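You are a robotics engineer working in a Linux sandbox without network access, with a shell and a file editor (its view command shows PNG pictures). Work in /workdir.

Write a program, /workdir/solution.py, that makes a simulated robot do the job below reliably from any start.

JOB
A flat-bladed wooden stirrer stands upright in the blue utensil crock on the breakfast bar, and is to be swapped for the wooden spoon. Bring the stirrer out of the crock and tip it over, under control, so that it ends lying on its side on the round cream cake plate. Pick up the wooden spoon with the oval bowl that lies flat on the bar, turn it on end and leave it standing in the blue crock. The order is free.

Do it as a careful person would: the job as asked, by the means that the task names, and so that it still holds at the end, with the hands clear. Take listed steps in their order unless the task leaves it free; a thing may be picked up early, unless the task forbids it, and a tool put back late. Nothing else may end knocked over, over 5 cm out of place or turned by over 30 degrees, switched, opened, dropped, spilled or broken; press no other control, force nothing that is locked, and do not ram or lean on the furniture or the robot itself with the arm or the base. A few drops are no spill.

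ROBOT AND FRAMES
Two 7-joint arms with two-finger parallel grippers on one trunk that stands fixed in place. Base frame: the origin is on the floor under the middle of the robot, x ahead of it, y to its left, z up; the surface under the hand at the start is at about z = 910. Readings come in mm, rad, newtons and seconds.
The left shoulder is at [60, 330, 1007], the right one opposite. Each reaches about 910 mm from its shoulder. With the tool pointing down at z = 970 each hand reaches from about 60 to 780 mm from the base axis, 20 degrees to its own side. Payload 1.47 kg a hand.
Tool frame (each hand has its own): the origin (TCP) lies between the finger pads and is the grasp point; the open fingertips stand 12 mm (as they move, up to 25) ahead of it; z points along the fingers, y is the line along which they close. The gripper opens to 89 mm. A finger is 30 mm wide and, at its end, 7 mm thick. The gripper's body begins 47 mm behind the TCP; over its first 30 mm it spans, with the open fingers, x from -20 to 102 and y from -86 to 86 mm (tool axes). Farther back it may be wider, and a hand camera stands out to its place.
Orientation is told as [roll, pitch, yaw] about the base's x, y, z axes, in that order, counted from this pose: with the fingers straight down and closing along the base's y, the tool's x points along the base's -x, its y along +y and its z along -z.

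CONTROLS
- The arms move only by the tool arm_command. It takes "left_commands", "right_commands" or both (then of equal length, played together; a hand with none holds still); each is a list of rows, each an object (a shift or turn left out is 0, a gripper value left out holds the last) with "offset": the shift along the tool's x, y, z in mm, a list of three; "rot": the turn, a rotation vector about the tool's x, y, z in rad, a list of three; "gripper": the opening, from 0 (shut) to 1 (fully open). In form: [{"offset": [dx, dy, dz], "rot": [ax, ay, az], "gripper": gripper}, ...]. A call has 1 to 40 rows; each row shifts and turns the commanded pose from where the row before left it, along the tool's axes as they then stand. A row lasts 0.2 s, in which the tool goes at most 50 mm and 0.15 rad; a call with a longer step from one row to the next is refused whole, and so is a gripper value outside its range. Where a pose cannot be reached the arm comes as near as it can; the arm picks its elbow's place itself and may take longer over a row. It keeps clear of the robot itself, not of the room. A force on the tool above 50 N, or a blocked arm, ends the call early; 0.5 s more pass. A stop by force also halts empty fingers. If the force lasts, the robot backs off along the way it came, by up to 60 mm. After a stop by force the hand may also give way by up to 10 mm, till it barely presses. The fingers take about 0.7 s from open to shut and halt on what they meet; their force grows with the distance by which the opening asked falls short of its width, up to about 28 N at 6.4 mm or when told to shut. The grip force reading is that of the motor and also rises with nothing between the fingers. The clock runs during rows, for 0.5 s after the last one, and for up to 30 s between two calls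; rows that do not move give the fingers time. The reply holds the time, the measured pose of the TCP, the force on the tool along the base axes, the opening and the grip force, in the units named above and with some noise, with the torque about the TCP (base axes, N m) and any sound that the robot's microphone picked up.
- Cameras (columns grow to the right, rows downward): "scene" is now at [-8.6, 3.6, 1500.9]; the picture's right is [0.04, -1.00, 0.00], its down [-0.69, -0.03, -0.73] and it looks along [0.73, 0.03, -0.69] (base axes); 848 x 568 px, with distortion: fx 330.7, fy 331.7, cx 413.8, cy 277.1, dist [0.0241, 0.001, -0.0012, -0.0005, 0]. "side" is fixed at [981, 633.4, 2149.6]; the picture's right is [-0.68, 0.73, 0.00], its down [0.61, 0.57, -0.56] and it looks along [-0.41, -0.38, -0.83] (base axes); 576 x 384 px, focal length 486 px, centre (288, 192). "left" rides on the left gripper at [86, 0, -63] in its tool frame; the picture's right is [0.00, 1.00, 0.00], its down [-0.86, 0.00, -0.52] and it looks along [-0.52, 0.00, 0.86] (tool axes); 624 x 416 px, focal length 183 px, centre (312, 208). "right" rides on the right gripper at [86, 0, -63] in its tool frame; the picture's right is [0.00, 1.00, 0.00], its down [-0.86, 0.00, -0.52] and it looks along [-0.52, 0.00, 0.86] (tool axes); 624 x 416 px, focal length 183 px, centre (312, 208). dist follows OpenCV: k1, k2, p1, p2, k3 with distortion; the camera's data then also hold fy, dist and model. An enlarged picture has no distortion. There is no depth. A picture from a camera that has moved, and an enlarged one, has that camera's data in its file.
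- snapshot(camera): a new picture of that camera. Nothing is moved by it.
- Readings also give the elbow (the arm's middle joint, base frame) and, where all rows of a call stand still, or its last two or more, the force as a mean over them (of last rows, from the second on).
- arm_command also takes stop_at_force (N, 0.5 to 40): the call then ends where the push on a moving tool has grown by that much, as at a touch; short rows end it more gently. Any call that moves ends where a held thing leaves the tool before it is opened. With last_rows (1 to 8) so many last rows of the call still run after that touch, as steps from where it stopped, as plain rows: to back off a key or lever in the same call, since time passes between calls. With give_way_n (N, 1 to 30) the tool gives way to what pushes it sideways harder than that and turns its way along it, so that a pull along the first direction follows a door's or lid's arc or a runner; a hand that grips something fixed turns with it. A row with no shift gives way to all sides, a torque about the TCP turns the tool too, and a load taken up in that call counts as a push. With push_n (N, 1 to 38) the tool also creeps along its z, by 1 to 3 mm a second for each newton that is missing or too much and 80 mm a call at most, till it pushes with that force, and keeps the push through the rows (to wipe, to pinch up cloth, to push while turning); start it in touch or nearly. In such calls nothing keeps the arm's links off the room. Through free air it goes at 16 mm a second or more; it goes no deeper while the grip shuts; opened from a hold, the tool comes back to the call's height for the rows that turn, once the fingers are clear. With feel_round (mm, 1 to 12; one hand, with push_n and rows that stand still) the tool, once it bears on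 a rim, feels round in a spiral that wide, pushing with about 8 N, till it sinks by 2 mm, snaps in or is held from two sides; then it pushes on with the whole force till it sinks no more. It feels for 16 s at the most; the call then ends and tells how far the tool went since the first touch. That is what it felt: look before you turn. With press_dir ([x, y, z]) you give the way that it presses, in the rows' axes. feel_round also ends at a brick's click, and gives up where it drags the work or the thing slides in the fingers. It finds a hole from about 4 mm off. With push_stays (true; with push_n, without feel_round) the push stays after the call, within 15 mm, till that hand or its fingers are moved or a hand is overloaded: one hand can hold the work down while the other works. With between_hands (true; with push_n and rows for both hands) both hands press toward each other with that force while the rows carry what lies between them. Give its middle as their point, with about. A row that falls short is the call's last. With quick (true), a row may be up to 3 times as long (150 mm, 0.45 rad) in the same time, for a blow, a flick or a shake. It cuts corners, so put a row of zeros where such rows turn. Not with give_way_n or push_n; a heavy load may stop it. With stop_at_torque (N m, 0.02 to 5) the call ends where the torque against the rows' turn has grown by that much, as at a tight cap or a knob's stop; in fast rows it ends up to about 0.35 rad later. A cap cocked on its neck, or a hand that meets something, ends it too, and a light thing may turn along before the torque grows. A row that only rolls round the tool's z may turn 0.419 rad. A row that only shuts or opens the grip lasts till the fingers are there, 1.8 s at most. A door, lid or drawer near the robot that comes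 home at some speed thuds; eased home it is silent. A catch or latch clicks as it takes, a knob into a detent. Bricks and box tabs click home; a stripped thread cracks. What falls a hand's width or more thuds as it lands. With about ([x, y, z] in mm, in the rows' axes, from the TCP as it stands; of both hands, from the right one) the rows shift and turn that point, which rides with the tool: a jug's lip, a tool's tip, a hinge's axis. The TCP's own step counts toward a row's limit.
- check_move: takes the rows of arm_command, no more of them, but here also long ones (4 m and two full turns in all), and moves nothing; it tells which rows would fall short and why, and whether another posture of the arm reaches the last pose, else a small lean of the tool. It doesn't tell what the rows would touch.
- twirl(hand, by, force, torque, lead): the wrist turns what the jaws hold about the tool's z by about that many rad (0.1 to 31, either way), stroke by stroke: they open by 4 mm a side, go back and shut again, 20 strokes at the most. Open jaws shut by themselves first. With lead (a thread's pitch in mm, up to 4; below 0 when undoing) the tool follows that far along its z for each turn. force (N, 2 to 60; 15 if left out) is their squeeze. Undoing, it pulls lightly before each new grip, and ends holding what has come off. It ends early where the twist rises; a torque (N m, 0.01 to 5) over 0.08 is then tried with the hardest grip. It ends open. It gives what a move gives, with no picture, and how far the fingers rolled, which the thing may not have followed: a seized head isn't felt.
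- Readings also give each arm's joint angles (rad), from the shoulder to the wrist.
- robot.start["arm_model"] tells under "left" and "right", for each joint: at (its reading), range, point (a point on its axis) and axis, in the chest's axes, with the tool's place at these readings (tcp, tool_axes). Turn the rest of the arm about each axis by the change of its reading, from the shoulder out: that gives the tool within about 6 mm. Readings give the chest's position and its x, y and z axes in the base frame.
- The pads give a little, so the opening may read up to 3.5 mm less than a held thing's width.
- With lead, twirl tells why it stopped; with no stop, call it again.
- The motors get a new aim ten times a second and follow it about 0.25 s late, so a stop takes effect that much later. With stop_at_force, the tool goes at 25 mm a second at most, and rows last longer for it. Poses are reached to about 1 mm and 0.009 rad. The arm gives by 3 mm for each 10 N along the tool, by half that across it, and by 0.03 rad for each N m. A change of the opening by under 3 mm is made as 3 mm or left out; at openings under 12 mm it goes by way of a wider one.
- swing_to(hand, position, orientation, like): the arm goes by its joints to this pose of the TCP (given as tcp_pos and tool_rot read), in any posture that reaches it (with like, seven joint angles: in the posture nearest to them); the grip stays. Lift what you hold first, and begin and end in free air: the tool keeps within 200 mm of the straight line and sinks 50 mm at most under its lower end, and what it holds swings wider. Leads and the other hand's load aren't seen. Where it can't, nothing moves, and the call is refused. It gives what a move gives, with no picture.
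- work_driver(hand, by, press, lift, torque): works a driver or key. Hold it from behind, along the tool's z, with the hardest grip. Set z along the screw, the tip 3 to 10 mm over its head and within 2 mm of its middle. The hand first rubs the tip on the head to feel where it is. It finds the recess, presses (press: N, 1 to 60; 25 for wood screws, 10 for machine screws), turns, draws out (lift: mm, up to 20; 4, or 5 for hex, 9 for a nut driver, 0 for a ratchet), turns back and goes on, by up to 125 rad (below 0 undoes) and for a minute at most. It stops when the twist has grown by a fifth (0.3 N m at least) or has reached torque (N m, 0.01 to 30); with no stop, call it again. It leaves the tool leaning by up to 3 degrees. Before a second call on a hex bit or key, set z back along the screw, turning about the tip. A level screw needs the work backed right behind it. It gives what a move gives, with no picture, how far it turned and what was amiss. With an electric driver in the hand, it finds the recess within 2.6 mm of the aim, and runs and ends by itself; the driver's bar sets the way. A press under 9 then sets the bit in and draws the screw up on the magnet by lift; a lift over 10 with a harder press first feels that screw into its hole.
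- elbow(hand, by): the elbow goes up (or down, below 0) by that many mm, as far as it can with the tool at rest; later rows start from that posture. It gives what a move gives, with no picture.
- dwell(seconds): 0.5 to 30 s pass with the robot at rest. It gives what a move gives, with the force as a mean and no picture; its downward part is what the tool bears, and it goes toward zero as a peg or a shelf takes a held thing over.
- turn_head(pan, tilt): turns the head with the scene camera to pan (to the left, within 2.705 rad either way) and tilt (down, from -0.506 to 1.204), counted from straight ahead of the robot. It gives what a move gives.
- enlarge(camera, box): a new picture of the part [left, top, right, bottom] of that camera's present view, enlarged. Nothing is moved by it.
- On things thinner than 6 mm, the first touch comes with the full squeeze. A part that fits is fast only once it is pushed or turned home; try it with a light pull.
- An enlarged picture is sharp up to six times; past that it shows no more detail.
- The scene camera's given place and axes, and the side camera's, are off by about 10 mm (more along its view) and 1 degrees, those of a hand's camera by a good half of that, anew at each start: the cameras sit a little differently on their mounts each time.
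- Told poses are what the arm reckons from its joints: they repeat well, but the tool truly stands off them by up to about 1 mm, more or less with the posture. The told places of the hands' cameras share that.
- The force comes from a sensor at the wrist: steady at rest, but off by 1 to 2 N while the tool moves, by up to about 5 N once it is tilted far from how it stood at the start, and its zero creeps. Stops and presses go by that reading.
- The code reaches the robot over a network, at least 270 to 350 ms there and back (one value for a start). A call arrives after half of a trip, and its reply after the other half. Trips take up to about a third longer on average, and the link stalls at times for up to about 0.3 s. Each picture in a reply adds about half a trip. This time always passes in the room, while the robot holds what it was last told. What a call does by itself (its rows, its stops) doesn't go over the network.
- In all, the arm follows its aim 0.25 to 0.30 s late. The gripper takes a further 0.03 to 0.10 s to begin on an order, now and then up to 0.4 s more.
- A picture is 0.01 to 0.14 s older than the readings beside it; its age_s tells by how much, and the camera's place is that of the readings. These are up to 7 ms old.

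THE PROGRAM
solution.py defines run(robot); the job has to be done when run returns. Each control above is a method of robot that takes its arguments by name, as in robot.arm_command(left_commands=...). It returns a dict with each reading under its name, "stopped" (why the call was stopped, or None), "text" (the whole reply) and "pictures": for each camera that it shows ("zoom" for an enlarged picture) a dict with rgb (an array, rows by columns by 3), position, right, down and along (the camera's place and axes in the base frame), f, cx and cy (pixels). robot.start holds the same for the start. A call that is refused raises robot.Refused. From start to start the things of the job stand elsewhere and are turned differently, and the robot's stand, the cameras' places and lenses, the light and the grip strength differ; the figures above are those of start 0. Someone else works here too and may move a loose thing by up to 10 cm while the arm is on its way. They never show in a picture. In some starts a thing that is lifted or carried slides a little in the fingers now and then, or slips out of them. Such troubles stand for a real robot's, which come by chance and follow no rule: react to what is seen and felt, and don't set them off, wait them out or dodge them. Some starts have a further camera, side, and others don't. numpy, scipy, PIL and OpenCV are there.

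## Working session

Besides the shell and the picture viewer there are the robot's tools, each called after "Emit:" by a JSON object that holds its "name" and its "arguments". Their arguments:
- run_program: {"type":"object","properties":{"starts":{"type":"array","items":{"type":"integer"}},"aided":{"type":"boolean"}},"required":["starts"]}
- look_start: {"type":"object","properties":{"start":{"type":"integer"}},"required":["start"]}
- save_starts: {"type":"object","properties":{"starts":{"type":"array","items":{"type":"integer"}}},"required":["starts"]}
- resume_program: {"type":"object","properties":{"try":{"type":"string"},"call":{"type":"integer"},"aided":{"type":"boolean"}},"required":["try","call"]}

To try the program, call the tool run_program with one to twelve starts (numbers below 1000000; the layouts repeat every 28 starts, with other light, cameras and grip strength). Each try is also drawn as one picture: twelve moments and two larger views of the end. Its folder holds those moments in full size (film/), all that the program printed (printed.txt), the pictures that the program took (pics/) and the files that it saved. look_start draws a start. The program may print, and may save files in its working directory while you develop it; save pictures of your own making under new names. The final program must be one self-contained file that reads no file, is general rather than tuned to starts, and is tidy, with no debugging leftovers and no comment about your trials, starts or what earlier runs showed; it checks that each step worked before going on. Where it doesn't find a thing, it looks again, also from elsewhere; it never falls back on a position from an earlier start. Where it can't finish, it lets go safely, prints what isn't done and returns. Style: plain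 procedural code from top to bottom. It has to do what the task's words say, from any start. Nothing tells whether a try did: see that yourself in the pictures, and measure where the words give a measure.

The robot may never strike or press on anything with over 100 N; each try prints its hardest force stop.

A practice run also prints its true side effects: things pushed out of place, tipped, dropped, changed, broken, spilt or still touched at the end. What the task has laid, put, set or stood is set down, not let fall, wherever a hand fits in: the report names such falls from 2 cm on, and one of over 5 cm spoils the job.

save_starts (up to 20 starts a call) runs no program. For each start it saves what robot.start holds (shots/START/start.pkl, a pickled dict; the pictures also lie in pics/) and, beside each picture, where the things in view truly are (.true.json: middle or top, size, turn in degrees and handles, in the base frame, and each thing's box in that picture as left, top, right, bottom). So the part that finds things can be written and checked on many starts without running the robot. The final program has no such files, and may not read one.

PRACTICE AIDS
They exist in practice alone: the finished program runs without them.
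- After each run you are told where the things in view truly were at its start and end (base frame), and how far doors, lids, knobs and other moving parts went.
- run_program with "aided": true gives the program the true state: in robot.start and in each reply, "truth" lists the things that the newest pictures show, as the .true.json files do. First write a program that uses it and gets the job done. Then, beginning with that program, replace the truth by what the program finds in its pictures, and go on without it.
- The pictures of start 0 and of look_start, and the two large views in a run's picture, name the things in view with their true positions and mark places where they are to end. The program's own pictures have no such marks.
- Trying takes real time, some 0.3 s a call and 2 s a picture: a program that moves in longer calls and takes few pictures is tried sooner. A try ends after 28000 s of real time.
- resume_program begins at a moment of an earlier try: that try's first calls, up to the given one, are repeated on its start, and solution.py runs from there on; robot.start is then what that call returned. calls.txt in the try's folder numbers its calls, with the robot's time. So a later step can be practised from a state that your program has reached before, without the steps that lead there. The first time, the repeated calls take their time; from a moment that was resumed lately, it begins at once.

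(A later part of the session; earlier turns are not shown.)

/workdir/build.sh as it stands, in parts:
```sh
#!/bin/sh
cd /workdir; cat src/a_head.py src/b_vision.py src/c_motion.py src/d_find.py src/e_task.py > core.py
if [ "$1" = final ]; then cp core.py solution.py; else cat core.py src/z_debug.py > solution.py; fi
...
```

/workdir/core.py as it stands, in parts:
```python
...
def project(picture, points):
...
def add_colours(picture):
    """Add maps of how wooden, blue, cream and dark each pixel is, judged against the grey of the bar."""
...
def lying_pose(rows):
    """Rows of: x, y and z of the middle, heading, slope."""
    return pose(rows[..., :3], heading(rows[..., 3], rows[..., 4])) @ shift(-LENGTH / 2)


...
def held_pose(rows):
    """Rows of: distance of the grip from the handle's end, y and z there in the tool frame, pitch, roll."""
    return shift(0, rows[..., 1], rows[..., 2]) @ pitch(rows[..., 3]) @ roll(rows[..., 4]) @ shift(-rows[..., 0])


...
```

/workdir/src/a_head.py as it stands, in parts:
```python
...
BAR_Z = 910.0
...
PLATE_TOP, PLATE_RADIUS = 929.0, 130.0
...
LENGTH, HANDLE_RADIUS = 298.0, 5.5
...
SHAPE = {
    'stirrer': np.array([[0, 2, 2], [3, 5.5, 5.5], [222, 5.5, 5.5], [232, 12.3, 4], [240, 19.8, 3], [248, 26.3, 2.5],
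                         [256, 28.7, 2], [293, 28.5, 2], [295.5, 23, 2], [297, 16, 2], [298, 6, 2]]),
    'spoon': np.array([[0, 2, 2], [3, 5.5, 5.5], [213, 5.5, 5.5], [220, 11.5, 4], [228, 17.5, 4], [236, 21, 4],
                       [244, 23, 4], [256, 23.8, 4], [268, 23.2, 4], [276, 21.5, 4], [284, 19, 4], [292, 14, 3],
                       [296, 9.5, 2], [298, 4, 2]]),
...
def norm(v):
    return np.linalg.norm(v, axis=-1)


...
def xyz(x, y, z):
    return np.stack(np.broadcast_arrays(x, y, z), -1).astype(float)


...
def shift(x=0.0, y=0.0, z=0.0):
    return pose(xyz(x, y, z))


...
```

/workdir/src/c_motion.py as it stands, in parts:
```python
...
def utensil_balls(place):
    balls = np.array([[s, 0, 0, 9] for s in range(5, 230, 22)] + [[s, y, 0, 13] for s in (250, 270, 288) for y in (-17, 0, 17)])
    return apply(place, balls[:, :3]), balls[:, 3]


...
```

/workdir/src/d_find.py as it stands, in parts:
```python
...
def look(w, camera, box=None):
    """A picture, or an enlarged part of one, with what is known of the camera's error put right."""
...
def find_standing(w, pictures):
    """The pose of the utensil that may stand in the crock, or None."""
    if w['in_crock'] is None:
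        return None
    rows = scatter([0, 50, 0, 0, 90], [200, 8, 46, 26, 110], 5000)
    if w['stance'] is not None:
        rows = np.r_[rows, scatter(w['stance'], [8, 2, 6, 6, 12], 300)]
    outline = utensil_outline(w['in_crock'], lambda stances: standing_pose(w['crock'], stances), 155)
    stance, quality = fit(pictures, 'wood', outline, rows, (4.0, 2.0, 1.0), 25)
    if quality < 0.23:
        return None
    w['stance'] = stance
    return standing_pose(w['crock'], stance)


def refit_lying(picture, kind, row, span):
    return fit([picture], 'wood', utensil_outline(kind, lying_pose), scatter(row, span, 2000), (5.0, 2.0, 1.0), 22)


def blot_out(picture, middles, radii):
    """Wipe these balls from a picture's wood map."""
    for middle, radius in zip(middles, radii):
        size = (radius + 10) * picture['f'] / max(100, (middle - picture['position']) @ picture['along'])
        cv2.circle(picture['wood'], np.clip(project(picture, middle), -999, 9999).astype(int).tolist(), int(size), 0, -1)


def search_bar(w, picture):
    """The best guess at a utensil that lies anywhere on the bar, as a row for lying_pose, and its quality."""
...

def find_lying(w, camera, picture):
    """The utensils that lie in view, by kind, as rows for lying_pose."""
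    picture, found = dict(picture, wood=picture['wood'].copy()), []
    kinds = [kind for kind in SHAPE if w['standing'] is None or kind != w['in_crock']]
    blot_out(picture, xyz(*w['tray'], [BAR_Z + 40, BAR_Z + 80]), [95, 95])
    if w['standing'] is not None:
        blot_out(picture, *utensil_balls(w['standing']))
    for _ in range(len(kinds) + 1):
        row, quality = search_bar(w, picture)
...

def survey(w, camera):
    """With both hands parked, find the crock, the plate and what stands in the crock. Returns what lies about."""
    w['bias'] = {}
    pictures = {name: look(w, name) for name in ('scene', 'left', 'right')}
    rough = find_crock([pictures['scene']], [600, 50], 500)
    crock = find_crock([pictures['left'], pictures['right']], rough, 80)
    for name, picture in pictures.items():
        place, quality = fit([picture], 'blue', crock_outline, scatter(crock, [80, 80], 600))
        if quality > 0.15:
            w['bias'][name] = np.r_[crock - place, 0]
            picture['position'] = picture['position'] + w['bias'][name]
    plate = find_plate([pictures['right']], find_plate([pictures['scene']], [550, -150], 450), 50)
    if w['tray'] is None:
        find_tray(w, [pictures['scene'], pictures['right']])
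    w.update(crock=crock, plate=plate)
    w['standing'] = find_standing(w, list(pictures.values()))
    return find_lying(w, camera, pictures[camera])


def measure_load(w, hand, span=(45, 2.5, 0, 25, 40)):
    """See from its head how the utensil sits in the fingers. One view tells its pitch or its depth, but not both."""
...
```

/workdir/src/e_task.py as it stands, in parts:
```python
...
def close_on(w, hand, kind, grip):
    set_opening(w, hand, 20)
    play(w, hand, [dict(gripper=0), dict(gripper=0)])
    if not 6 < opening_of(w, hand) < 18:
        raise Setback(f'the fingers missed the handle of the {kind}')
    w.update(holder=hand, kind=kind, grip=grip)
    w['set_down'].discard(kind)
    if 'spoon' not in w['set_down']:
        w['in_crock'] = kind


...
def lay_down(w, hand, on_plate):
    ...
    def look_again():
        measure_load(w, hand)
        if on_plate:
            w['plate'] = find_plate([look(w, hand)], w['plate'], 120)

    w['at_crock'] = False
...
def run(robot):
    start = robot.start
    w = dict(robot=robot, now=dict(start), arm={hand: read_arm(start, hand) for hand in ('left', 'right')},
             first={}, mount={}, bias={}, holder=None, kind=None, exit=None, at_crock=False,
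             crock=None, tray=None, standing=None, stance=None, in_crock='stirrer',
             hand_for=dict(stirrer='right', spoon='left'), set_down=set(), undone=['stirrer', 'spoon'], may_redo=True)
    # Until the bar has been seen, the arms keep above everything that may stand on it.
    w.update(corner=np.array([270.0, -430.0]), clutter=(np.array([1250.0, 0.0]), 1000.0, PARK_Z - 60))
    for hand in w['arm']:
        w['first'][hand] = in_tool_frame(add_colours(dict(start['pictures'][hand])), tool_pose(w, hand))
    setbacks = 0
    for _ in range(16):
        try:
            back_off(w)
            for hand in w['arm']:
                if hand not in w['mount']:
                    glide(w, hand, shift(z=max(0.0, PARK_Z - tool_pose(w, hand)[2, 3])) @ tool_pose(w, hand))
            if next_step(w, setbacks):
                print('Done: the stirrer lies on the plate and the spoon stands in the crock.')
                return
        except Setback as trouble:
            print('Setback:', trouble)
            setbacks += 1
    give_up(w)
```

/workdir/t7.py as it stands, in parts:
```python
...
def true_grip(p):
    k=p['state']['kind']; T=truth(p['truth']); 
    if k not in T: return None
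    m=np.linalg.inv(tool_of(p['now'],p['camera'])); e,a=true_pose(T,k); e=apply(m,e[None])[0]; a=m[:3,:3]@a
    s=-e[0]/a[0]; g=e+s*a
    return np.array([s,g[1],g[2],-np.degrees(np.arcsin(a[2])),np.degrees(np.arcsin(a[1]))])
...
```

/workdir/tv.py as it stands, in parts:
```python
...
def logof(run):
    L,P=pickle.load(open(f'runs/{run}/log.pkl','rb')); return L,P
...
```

View /workdir/v/a.png

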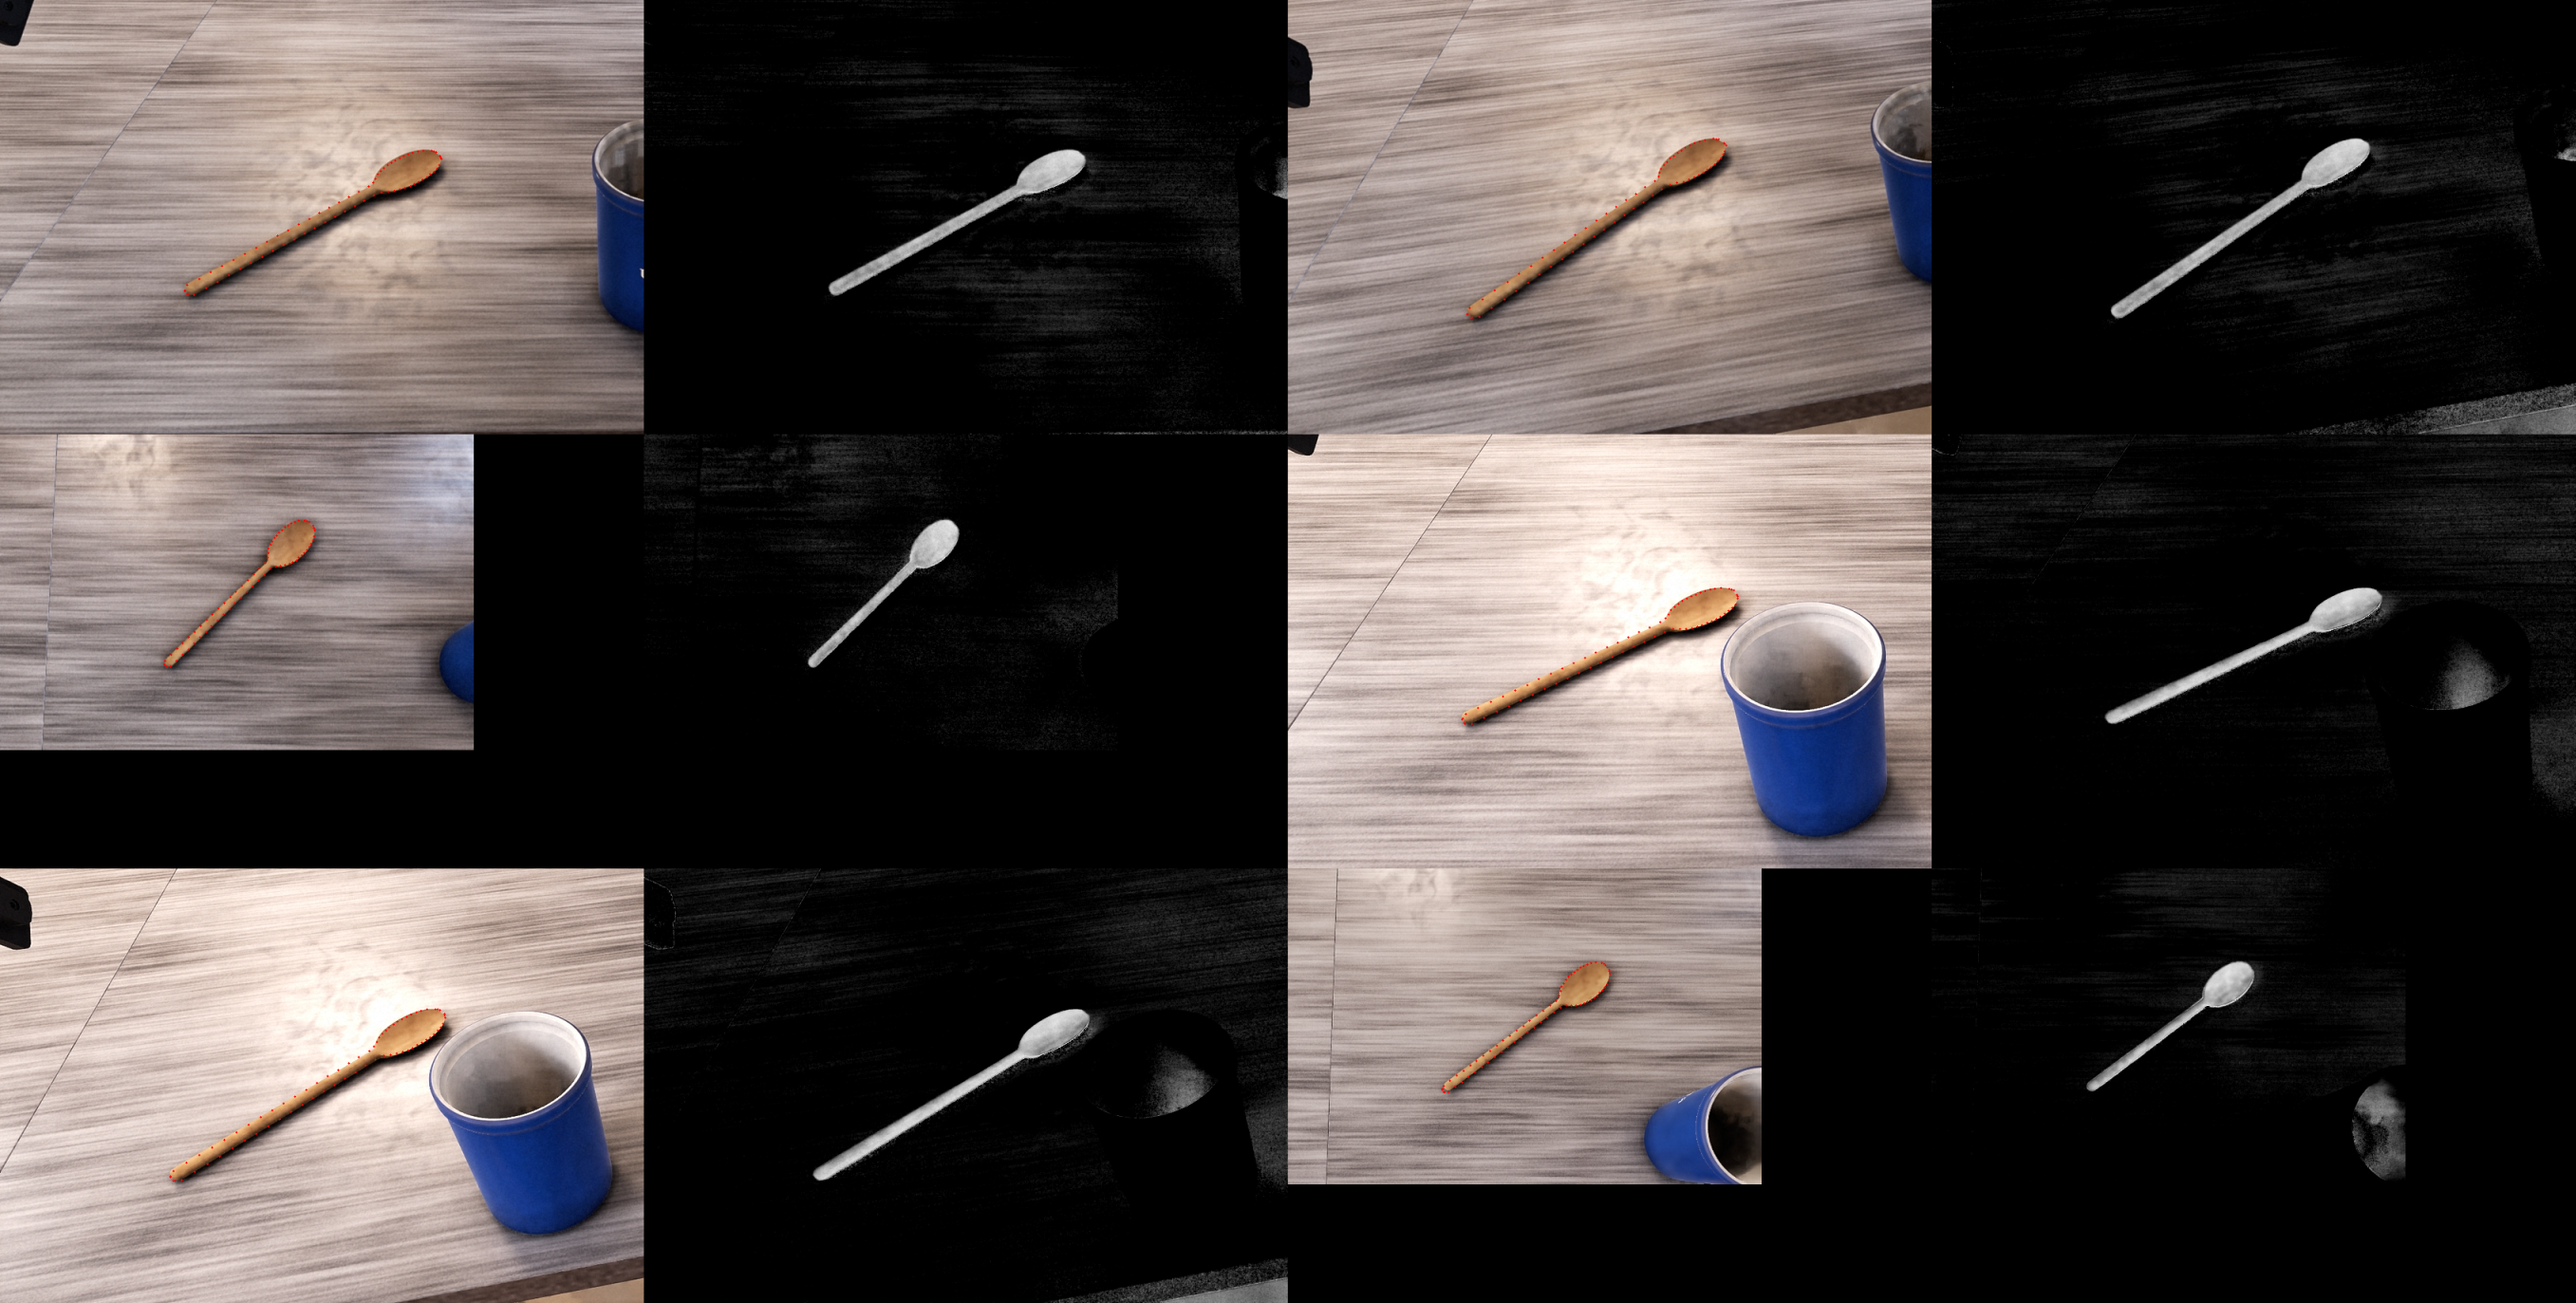

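```bash
cd /workdir && python - <<'EOF'
def sub(path, old, new):
    s=open(path).read(); assert s.count(old)==1,(path,old,s.count(old)); open(path,'w').write(s.replace(old,new))
E='src/e_task.py'; D='src/d_find.py'; A='src/a_head.py'
s=open(A).read(); i,j=s.index("    'spoon': np.array"),s.index("}\n\nEX")
s=s[:i]+"""    'spoon': np.array([[0, 2, 2], [3, 5.5, 5.5], [213, 5.5, 5.5], [220, 11.5, 5.5], [228, 17.5, 6], [236, 21, 7],
                       [244, 23, 8], [256, 23.8, 8], [268, 23.2, 8], [276, 21.5, 7], [284, 19, 6], [292, 14, 5],
                       [296, 9.5, 3], [298, 4, 2]]),
"""+s[j:]; open(A,'w').write(s)
sub(D,"if quality < 0.23:","if quality < 0.27:")
s=open(D).read(); i,j=s.index("def find_lying"),s.index("def survey")
s=s[:i]+'''def judge_lying(w, camera, picture, row):
    """From an enlarged picture: how much more this is like the spoon than the stirrer, and its row; None if neither."""
    middle, size = project(picture, row[:3]), np.array(picture['rgb'].shape[1::-1])
    half = 230 * picture['f'] / ((row[:3] - picture['position']) @ picture['along'])
    box = np.r_[np.clip(middle - half, 0, size - 20), np.clip(middle + half, 20, size)]
    close = look(w, camera, box.astype(int).tolist())
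    fits = {kind: refit_lying(close, kind, row, [35, 35, 25, 8, 3]) for kind in SHAPE}
    row, quality = max(fits.values(), key=lambda found: found[1])
    if quality < 0.35:
        return None
    sight = row[:3] - picture['position']
    height = PLATE_TOP + 4 if norm(row[:2] - w['plate']) < PLATE_RADIUS else BAR_Z + 6
    row = np.r_[row[:3] + sight * (height - row[2]) / sight[2], row[3], 0]
    likeness = {kind: fits[kind][1] + 0.12 * (norm(row[:2] - w['lay_at'].get(kind, np.inf)) < 120) for kind in SHAPE}
    return likeness['spoon'] - likeness['stirrer'] + 0.04, row


def find_lying(w, camera, picture):
    """The utensils that lie in view, by kind, as rows for lying_pose."""
    picture, found = dict(picture, wood=picture['wood'].copy()), []
    kinds = [kind for kind in SHAPE if w['standing'] is None or kind != w['in_crock']]
    blot_out(picture, xyz(*w['tray'], [BAR_Z + 40, BAR_Z + 80]), [95, 95])
    if w['standing'] is not None:
        blot_out(picture, *utensil_balls(w['standing']))
    for _ in range(len(kinds) + 1):
        row, quality = search_bar(w, picture)
        blot_out(picture, *utensil_balls(lying_pose(row)))
        verdict = judge_lying(w, camera, picture, row) if quality > 0.2 else None
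        if verdict is not None:
            found.append(verdict)
        if len(found) == len(kinds):
            break
    found.sort(key=lambda verdict: verdict[0])
    if len(found) < len(kinds):
        kinds = ['spoon' if likeness > 0 else 'stirrer' for likeness, _ in found]
    lying = {kind: row for kind, (_, row) in zip(kinds, found)}
    w['lay_at'].update({kind: row[:2] for kind, row in lying.items()})
    return lying


'''+s[j:]; open(D,'w').write(s)
sub(E,"    w['set_down'].discard(kind)\n","    w['set_down'].discard(kind)\n    w['lay_at'].pop(kind, None)\n")
sub(E,"""    if on_plate:
        w['set_down'].add('stirrer')
""","""    w['lay_at'][w['kind']] = (stages[2] @ held_pose(w['grip']) @ shift(LENGTH / 2))[:2, 3]
    if on_plate:
        w['set_down'].add('stirrer')
""")
sub(E,"stance=None, in_crock='stirrer',","stance=None, in_crock='stirrer', lay_at={},")
EOF
./build.sh
cat > t15.py <<'EOF'
exec(open('t7.py').read().split("if __name__")[0])
F0=C.fit; got=[]
def ff(*a,**kw): r=F0(*a,**kw); got.append(r); return r
C.fit=ff
for run in sorted(glob.glob('runs/009*')+glob.glob('runs/010*')):
    L,P=logof(run[5:]); w=dict(kind=None)
    for i,p in enumerate(P):
        if p['state']['holder']==p['camera'] and not (run.endswith('3') and i>12) and [l for l in L if l[1]==[i] and l[2]=='wood']:
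            C.look=lambda *a:add_colours(dict(p)); w['now']=p['now']
            if w['kind']!=p['state']['kind']:
                w.update(kind=p['state']['kind'],grip=p['state']['grip'].copy())
                if w['kind']=='stirrer': measure_load(w,p['camera'],(12,2.5,12,0,40))
                else: w['grip'][2]=17+4*(w['grip'][3]<-3)
            measure_load(w,p['camera']); print(run[5:],i,w['kind'],w['grip'],'err',(w['grip'][:4]-true_grip(p)[:4]),round(got[-1][1],2))
EOF
OMP_NUM_THREADS=1 python t15.py
```

```text
1031 solution.py
009_start0 11 stirrer [207.4   0.1  10.8   7.7  41. ] err [-0.4  0.  -0.2  0.8] 0.67
009_start0 12 stirrer [205.7   0.2  10.8   9.3  37.2] err [-1.6  0.5  0.2  2.4] 0.79
009_start0 14 stirrer [206.3  -0.   10.8   8.3  36.8] err [-0.9 -1.   0.9  0.7] 0.8
009_start0 25 spoon [191.1   0.1  17.    2.1   1.4] err [ 0.3 -0.6  0.5 -0.3] 0.76
009_start0 26 spoon [195.6   0.   17.    4.    1. ] err [-0.5 -1.8 -0.7  1.1] 0.78
009_start0 29 spoon [195.3   0.   17.    4.9   1.5] err [-0.  -0.3 -0.2  2.1] 0.8
009_start9 17 stirrer [195.8   0.   15.   -0.   -0.2] err [-0.3 -0.1  1.   1.4] 0.65
009_start9 18 stirrer [196.3   0.1  15.    0.6  -0.2] err [-0.4  0.4  0.8  2.2] 0.72
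009_start9 20 stirrer [195.8   0.2  15.    1.1  -0.1] err [-0.5 -0.8  1.5  2.4] 0.68
009_start9 31 spoon [191.4  -1.1  17.    2.    1.9] err [-0.6 -1.9 -0.1  0.8] 0.7
009_start9 32 spoon [191.5  -1.3  17.    2.4   1.7] err [ 0.7 -1.7 -0.9  1.6] 0.67
009_start9 35 spoon [191.3  -1.1  17.    2.9   5.3] err [ 0.6 -0.9  0.5  1.1] 0.64
010_start1 11 stirrer [199.6   0.2  10.7   8.1 -16.3] err [-0.5  0.4  4.3  1.3] 0.54
010_start1 12 stirrer [200.6   0.9  10.7   8.2 -15.5] err [ 1.7 -0.6  2.1  2.9] 0.53
010_start1 14 stirrer [200.6   0.9  10.7   8.3 -15.4] err [1.4 0.7 3.  2.8] 0.46
010_start1 30 spoon [192.3   0.9  21.   -4.9   1.5] err [-1.5  0.4  0.1 -0.4] 0.64
010_start1 31 spoon [193.    0.8  21.   -4.2   3.8] err [-1.2 -0.3 -1.1  1.2] 0.63
010_start1 34 spoon [193.4  -0.1  21.   -3.6  -5.2] err [-0.6  0.1 -1.   1.4] 0.61
010_start2 11 stirrer [197.7   0.6  10.9   0.3   5.3] err [-0.3  0.9  0.3  0.9] 0.53
010_start2 12 stirrer [197.5   0.9  10.9   0.5   6.3] err [0.1 0.5 1.1 0.6] 0.81
010_start2 14 stirrer [197.4   1.1  10.9   0.9   5.7] err [-0.5  0.1 -0.1  1.4] 0.75
010_start2 29 spoon [192.   -0.4  17.    3.1   4.7] err [-2.2 -1.4  0.6  1.5] 0.76
010_start2 30 spoon [190.5   0.   17.    2.3   4.1] err [-2.4  0.1 -1.1  2. ] 0.67
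010_start2 33 spoon [191.9  -0.   17.    3.6   4.9] err [-1.6 -1.2  0.4  2.9] 0.64
010_start3 11 stirrer [196.8   1.8  12.    8.2  -5.8] err [-1.1  0.8  0.9  2.4] 0.81
010_start3 12 stirrer [196.9   1.6  12.    8.2  -6.9] err [-1.   0.6  0.9  2.4] 0.8
010_start4 11 stirrer [198.9   0.5   9.5  -0.1  12.9] err [-0.2  0.   0.5  2.2] 0.81
010_start4 12 stirrer [199.1   0.5   9.5  -0.4  12.7] err [ 0.4 -0.9  0.7  1.9] 0.8
010_start4 14 stirrer [198.5   0.4   9.5  -0.   12.1] err [ 0.4 -0.4  2.   1.6] 0.78
010_start5 11 stirrer [198.2  -0.6  10.3  15.9   7.2] err [-0.3 -1.4 -0.2  0.9] 0.47
010_start5 12 stirrer [198.2  -0.1  10.3  16.8   3.1] err [ 0.2 -0.6 -0.5  1.7] 0.68
010_start5 14 stirrer [197.9  -0.1  10.3  17.1   3.4] err [-0.7 -0.3 -0.5  2.3] 0.79
010_start5 35 spoon [192.3  -0.4  17.    2.3   5. ] err [ 1.1 -0.6 -0.   0.5] 0.67
010_start5 36 spoon [192.7   0.4  17.    3.9   6.6] err [-0.9  0.9 -0.5  2.8] 0.49
010_start5 39 spoon [192.    0.4  17.    3.9   9.5] err [-0.9  1.2  0.9  1.7] 0.5
010_start6 11 stirrer [196.6   0.1  13.1   8.6  -6.6] err [-2.   1.3 -0.4  0.6] 0.87
010_start6 12 stirrer [196.8   0.5  13.1   9.   -5.7] err [-0.1  0.4 -1.1  1.2] 0.64
010_start6 14 stirrer [196.4   1.   13.1   9.7  -3.2] err [-0.4  1.1  0.5  1.6] 0.62
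010_start7 11 stirrer [201.1  -0.3   6.4   0.1  -0.3] err [-1.2 -1.9  0.2  0.6] 0.76
010_start7 12 stirrer [202.1  -1.3   6.4   3.   -0.9] err [-1.5 -0.5 -3.1  0. ] 0.66
010_start7 14 stirrer [201.9  -1.3   6.4   3.1   0.1] err [-1.3 -0.3 -2.4 -0.5] 0.68
010_start8 11 stirrer [199.3  -0.3   8.    0.2 -12. ] err [ 0.3 -0.3  0.3 -0.2] 0.94
010_start8 12 stirrer [199.1  -0.2   8.    1.3  -9.1] err [-0.3  0.3  1.2  1.1] 0.6
010_start8 14 stirrer [199.   -0.1   8.    1.5  -9.3] err [0.1 0.2 0.8 1.4] 0.61
010_start8 45 spoon [192.7   0.7  17.    2.8   7.1] err [-0.5  0.1  0.9  2.3] 0.47
010_start8 46 spoon [193.2   0.5  17.    1.9   1.7] err [-0.4 -0.4  0.2  1.3] 0.31
010_start8 49 spoon [196.   -0.3  17.    3.   -2.4] err [-0.2 -2.1 -0.2  1.9] 0.43
```

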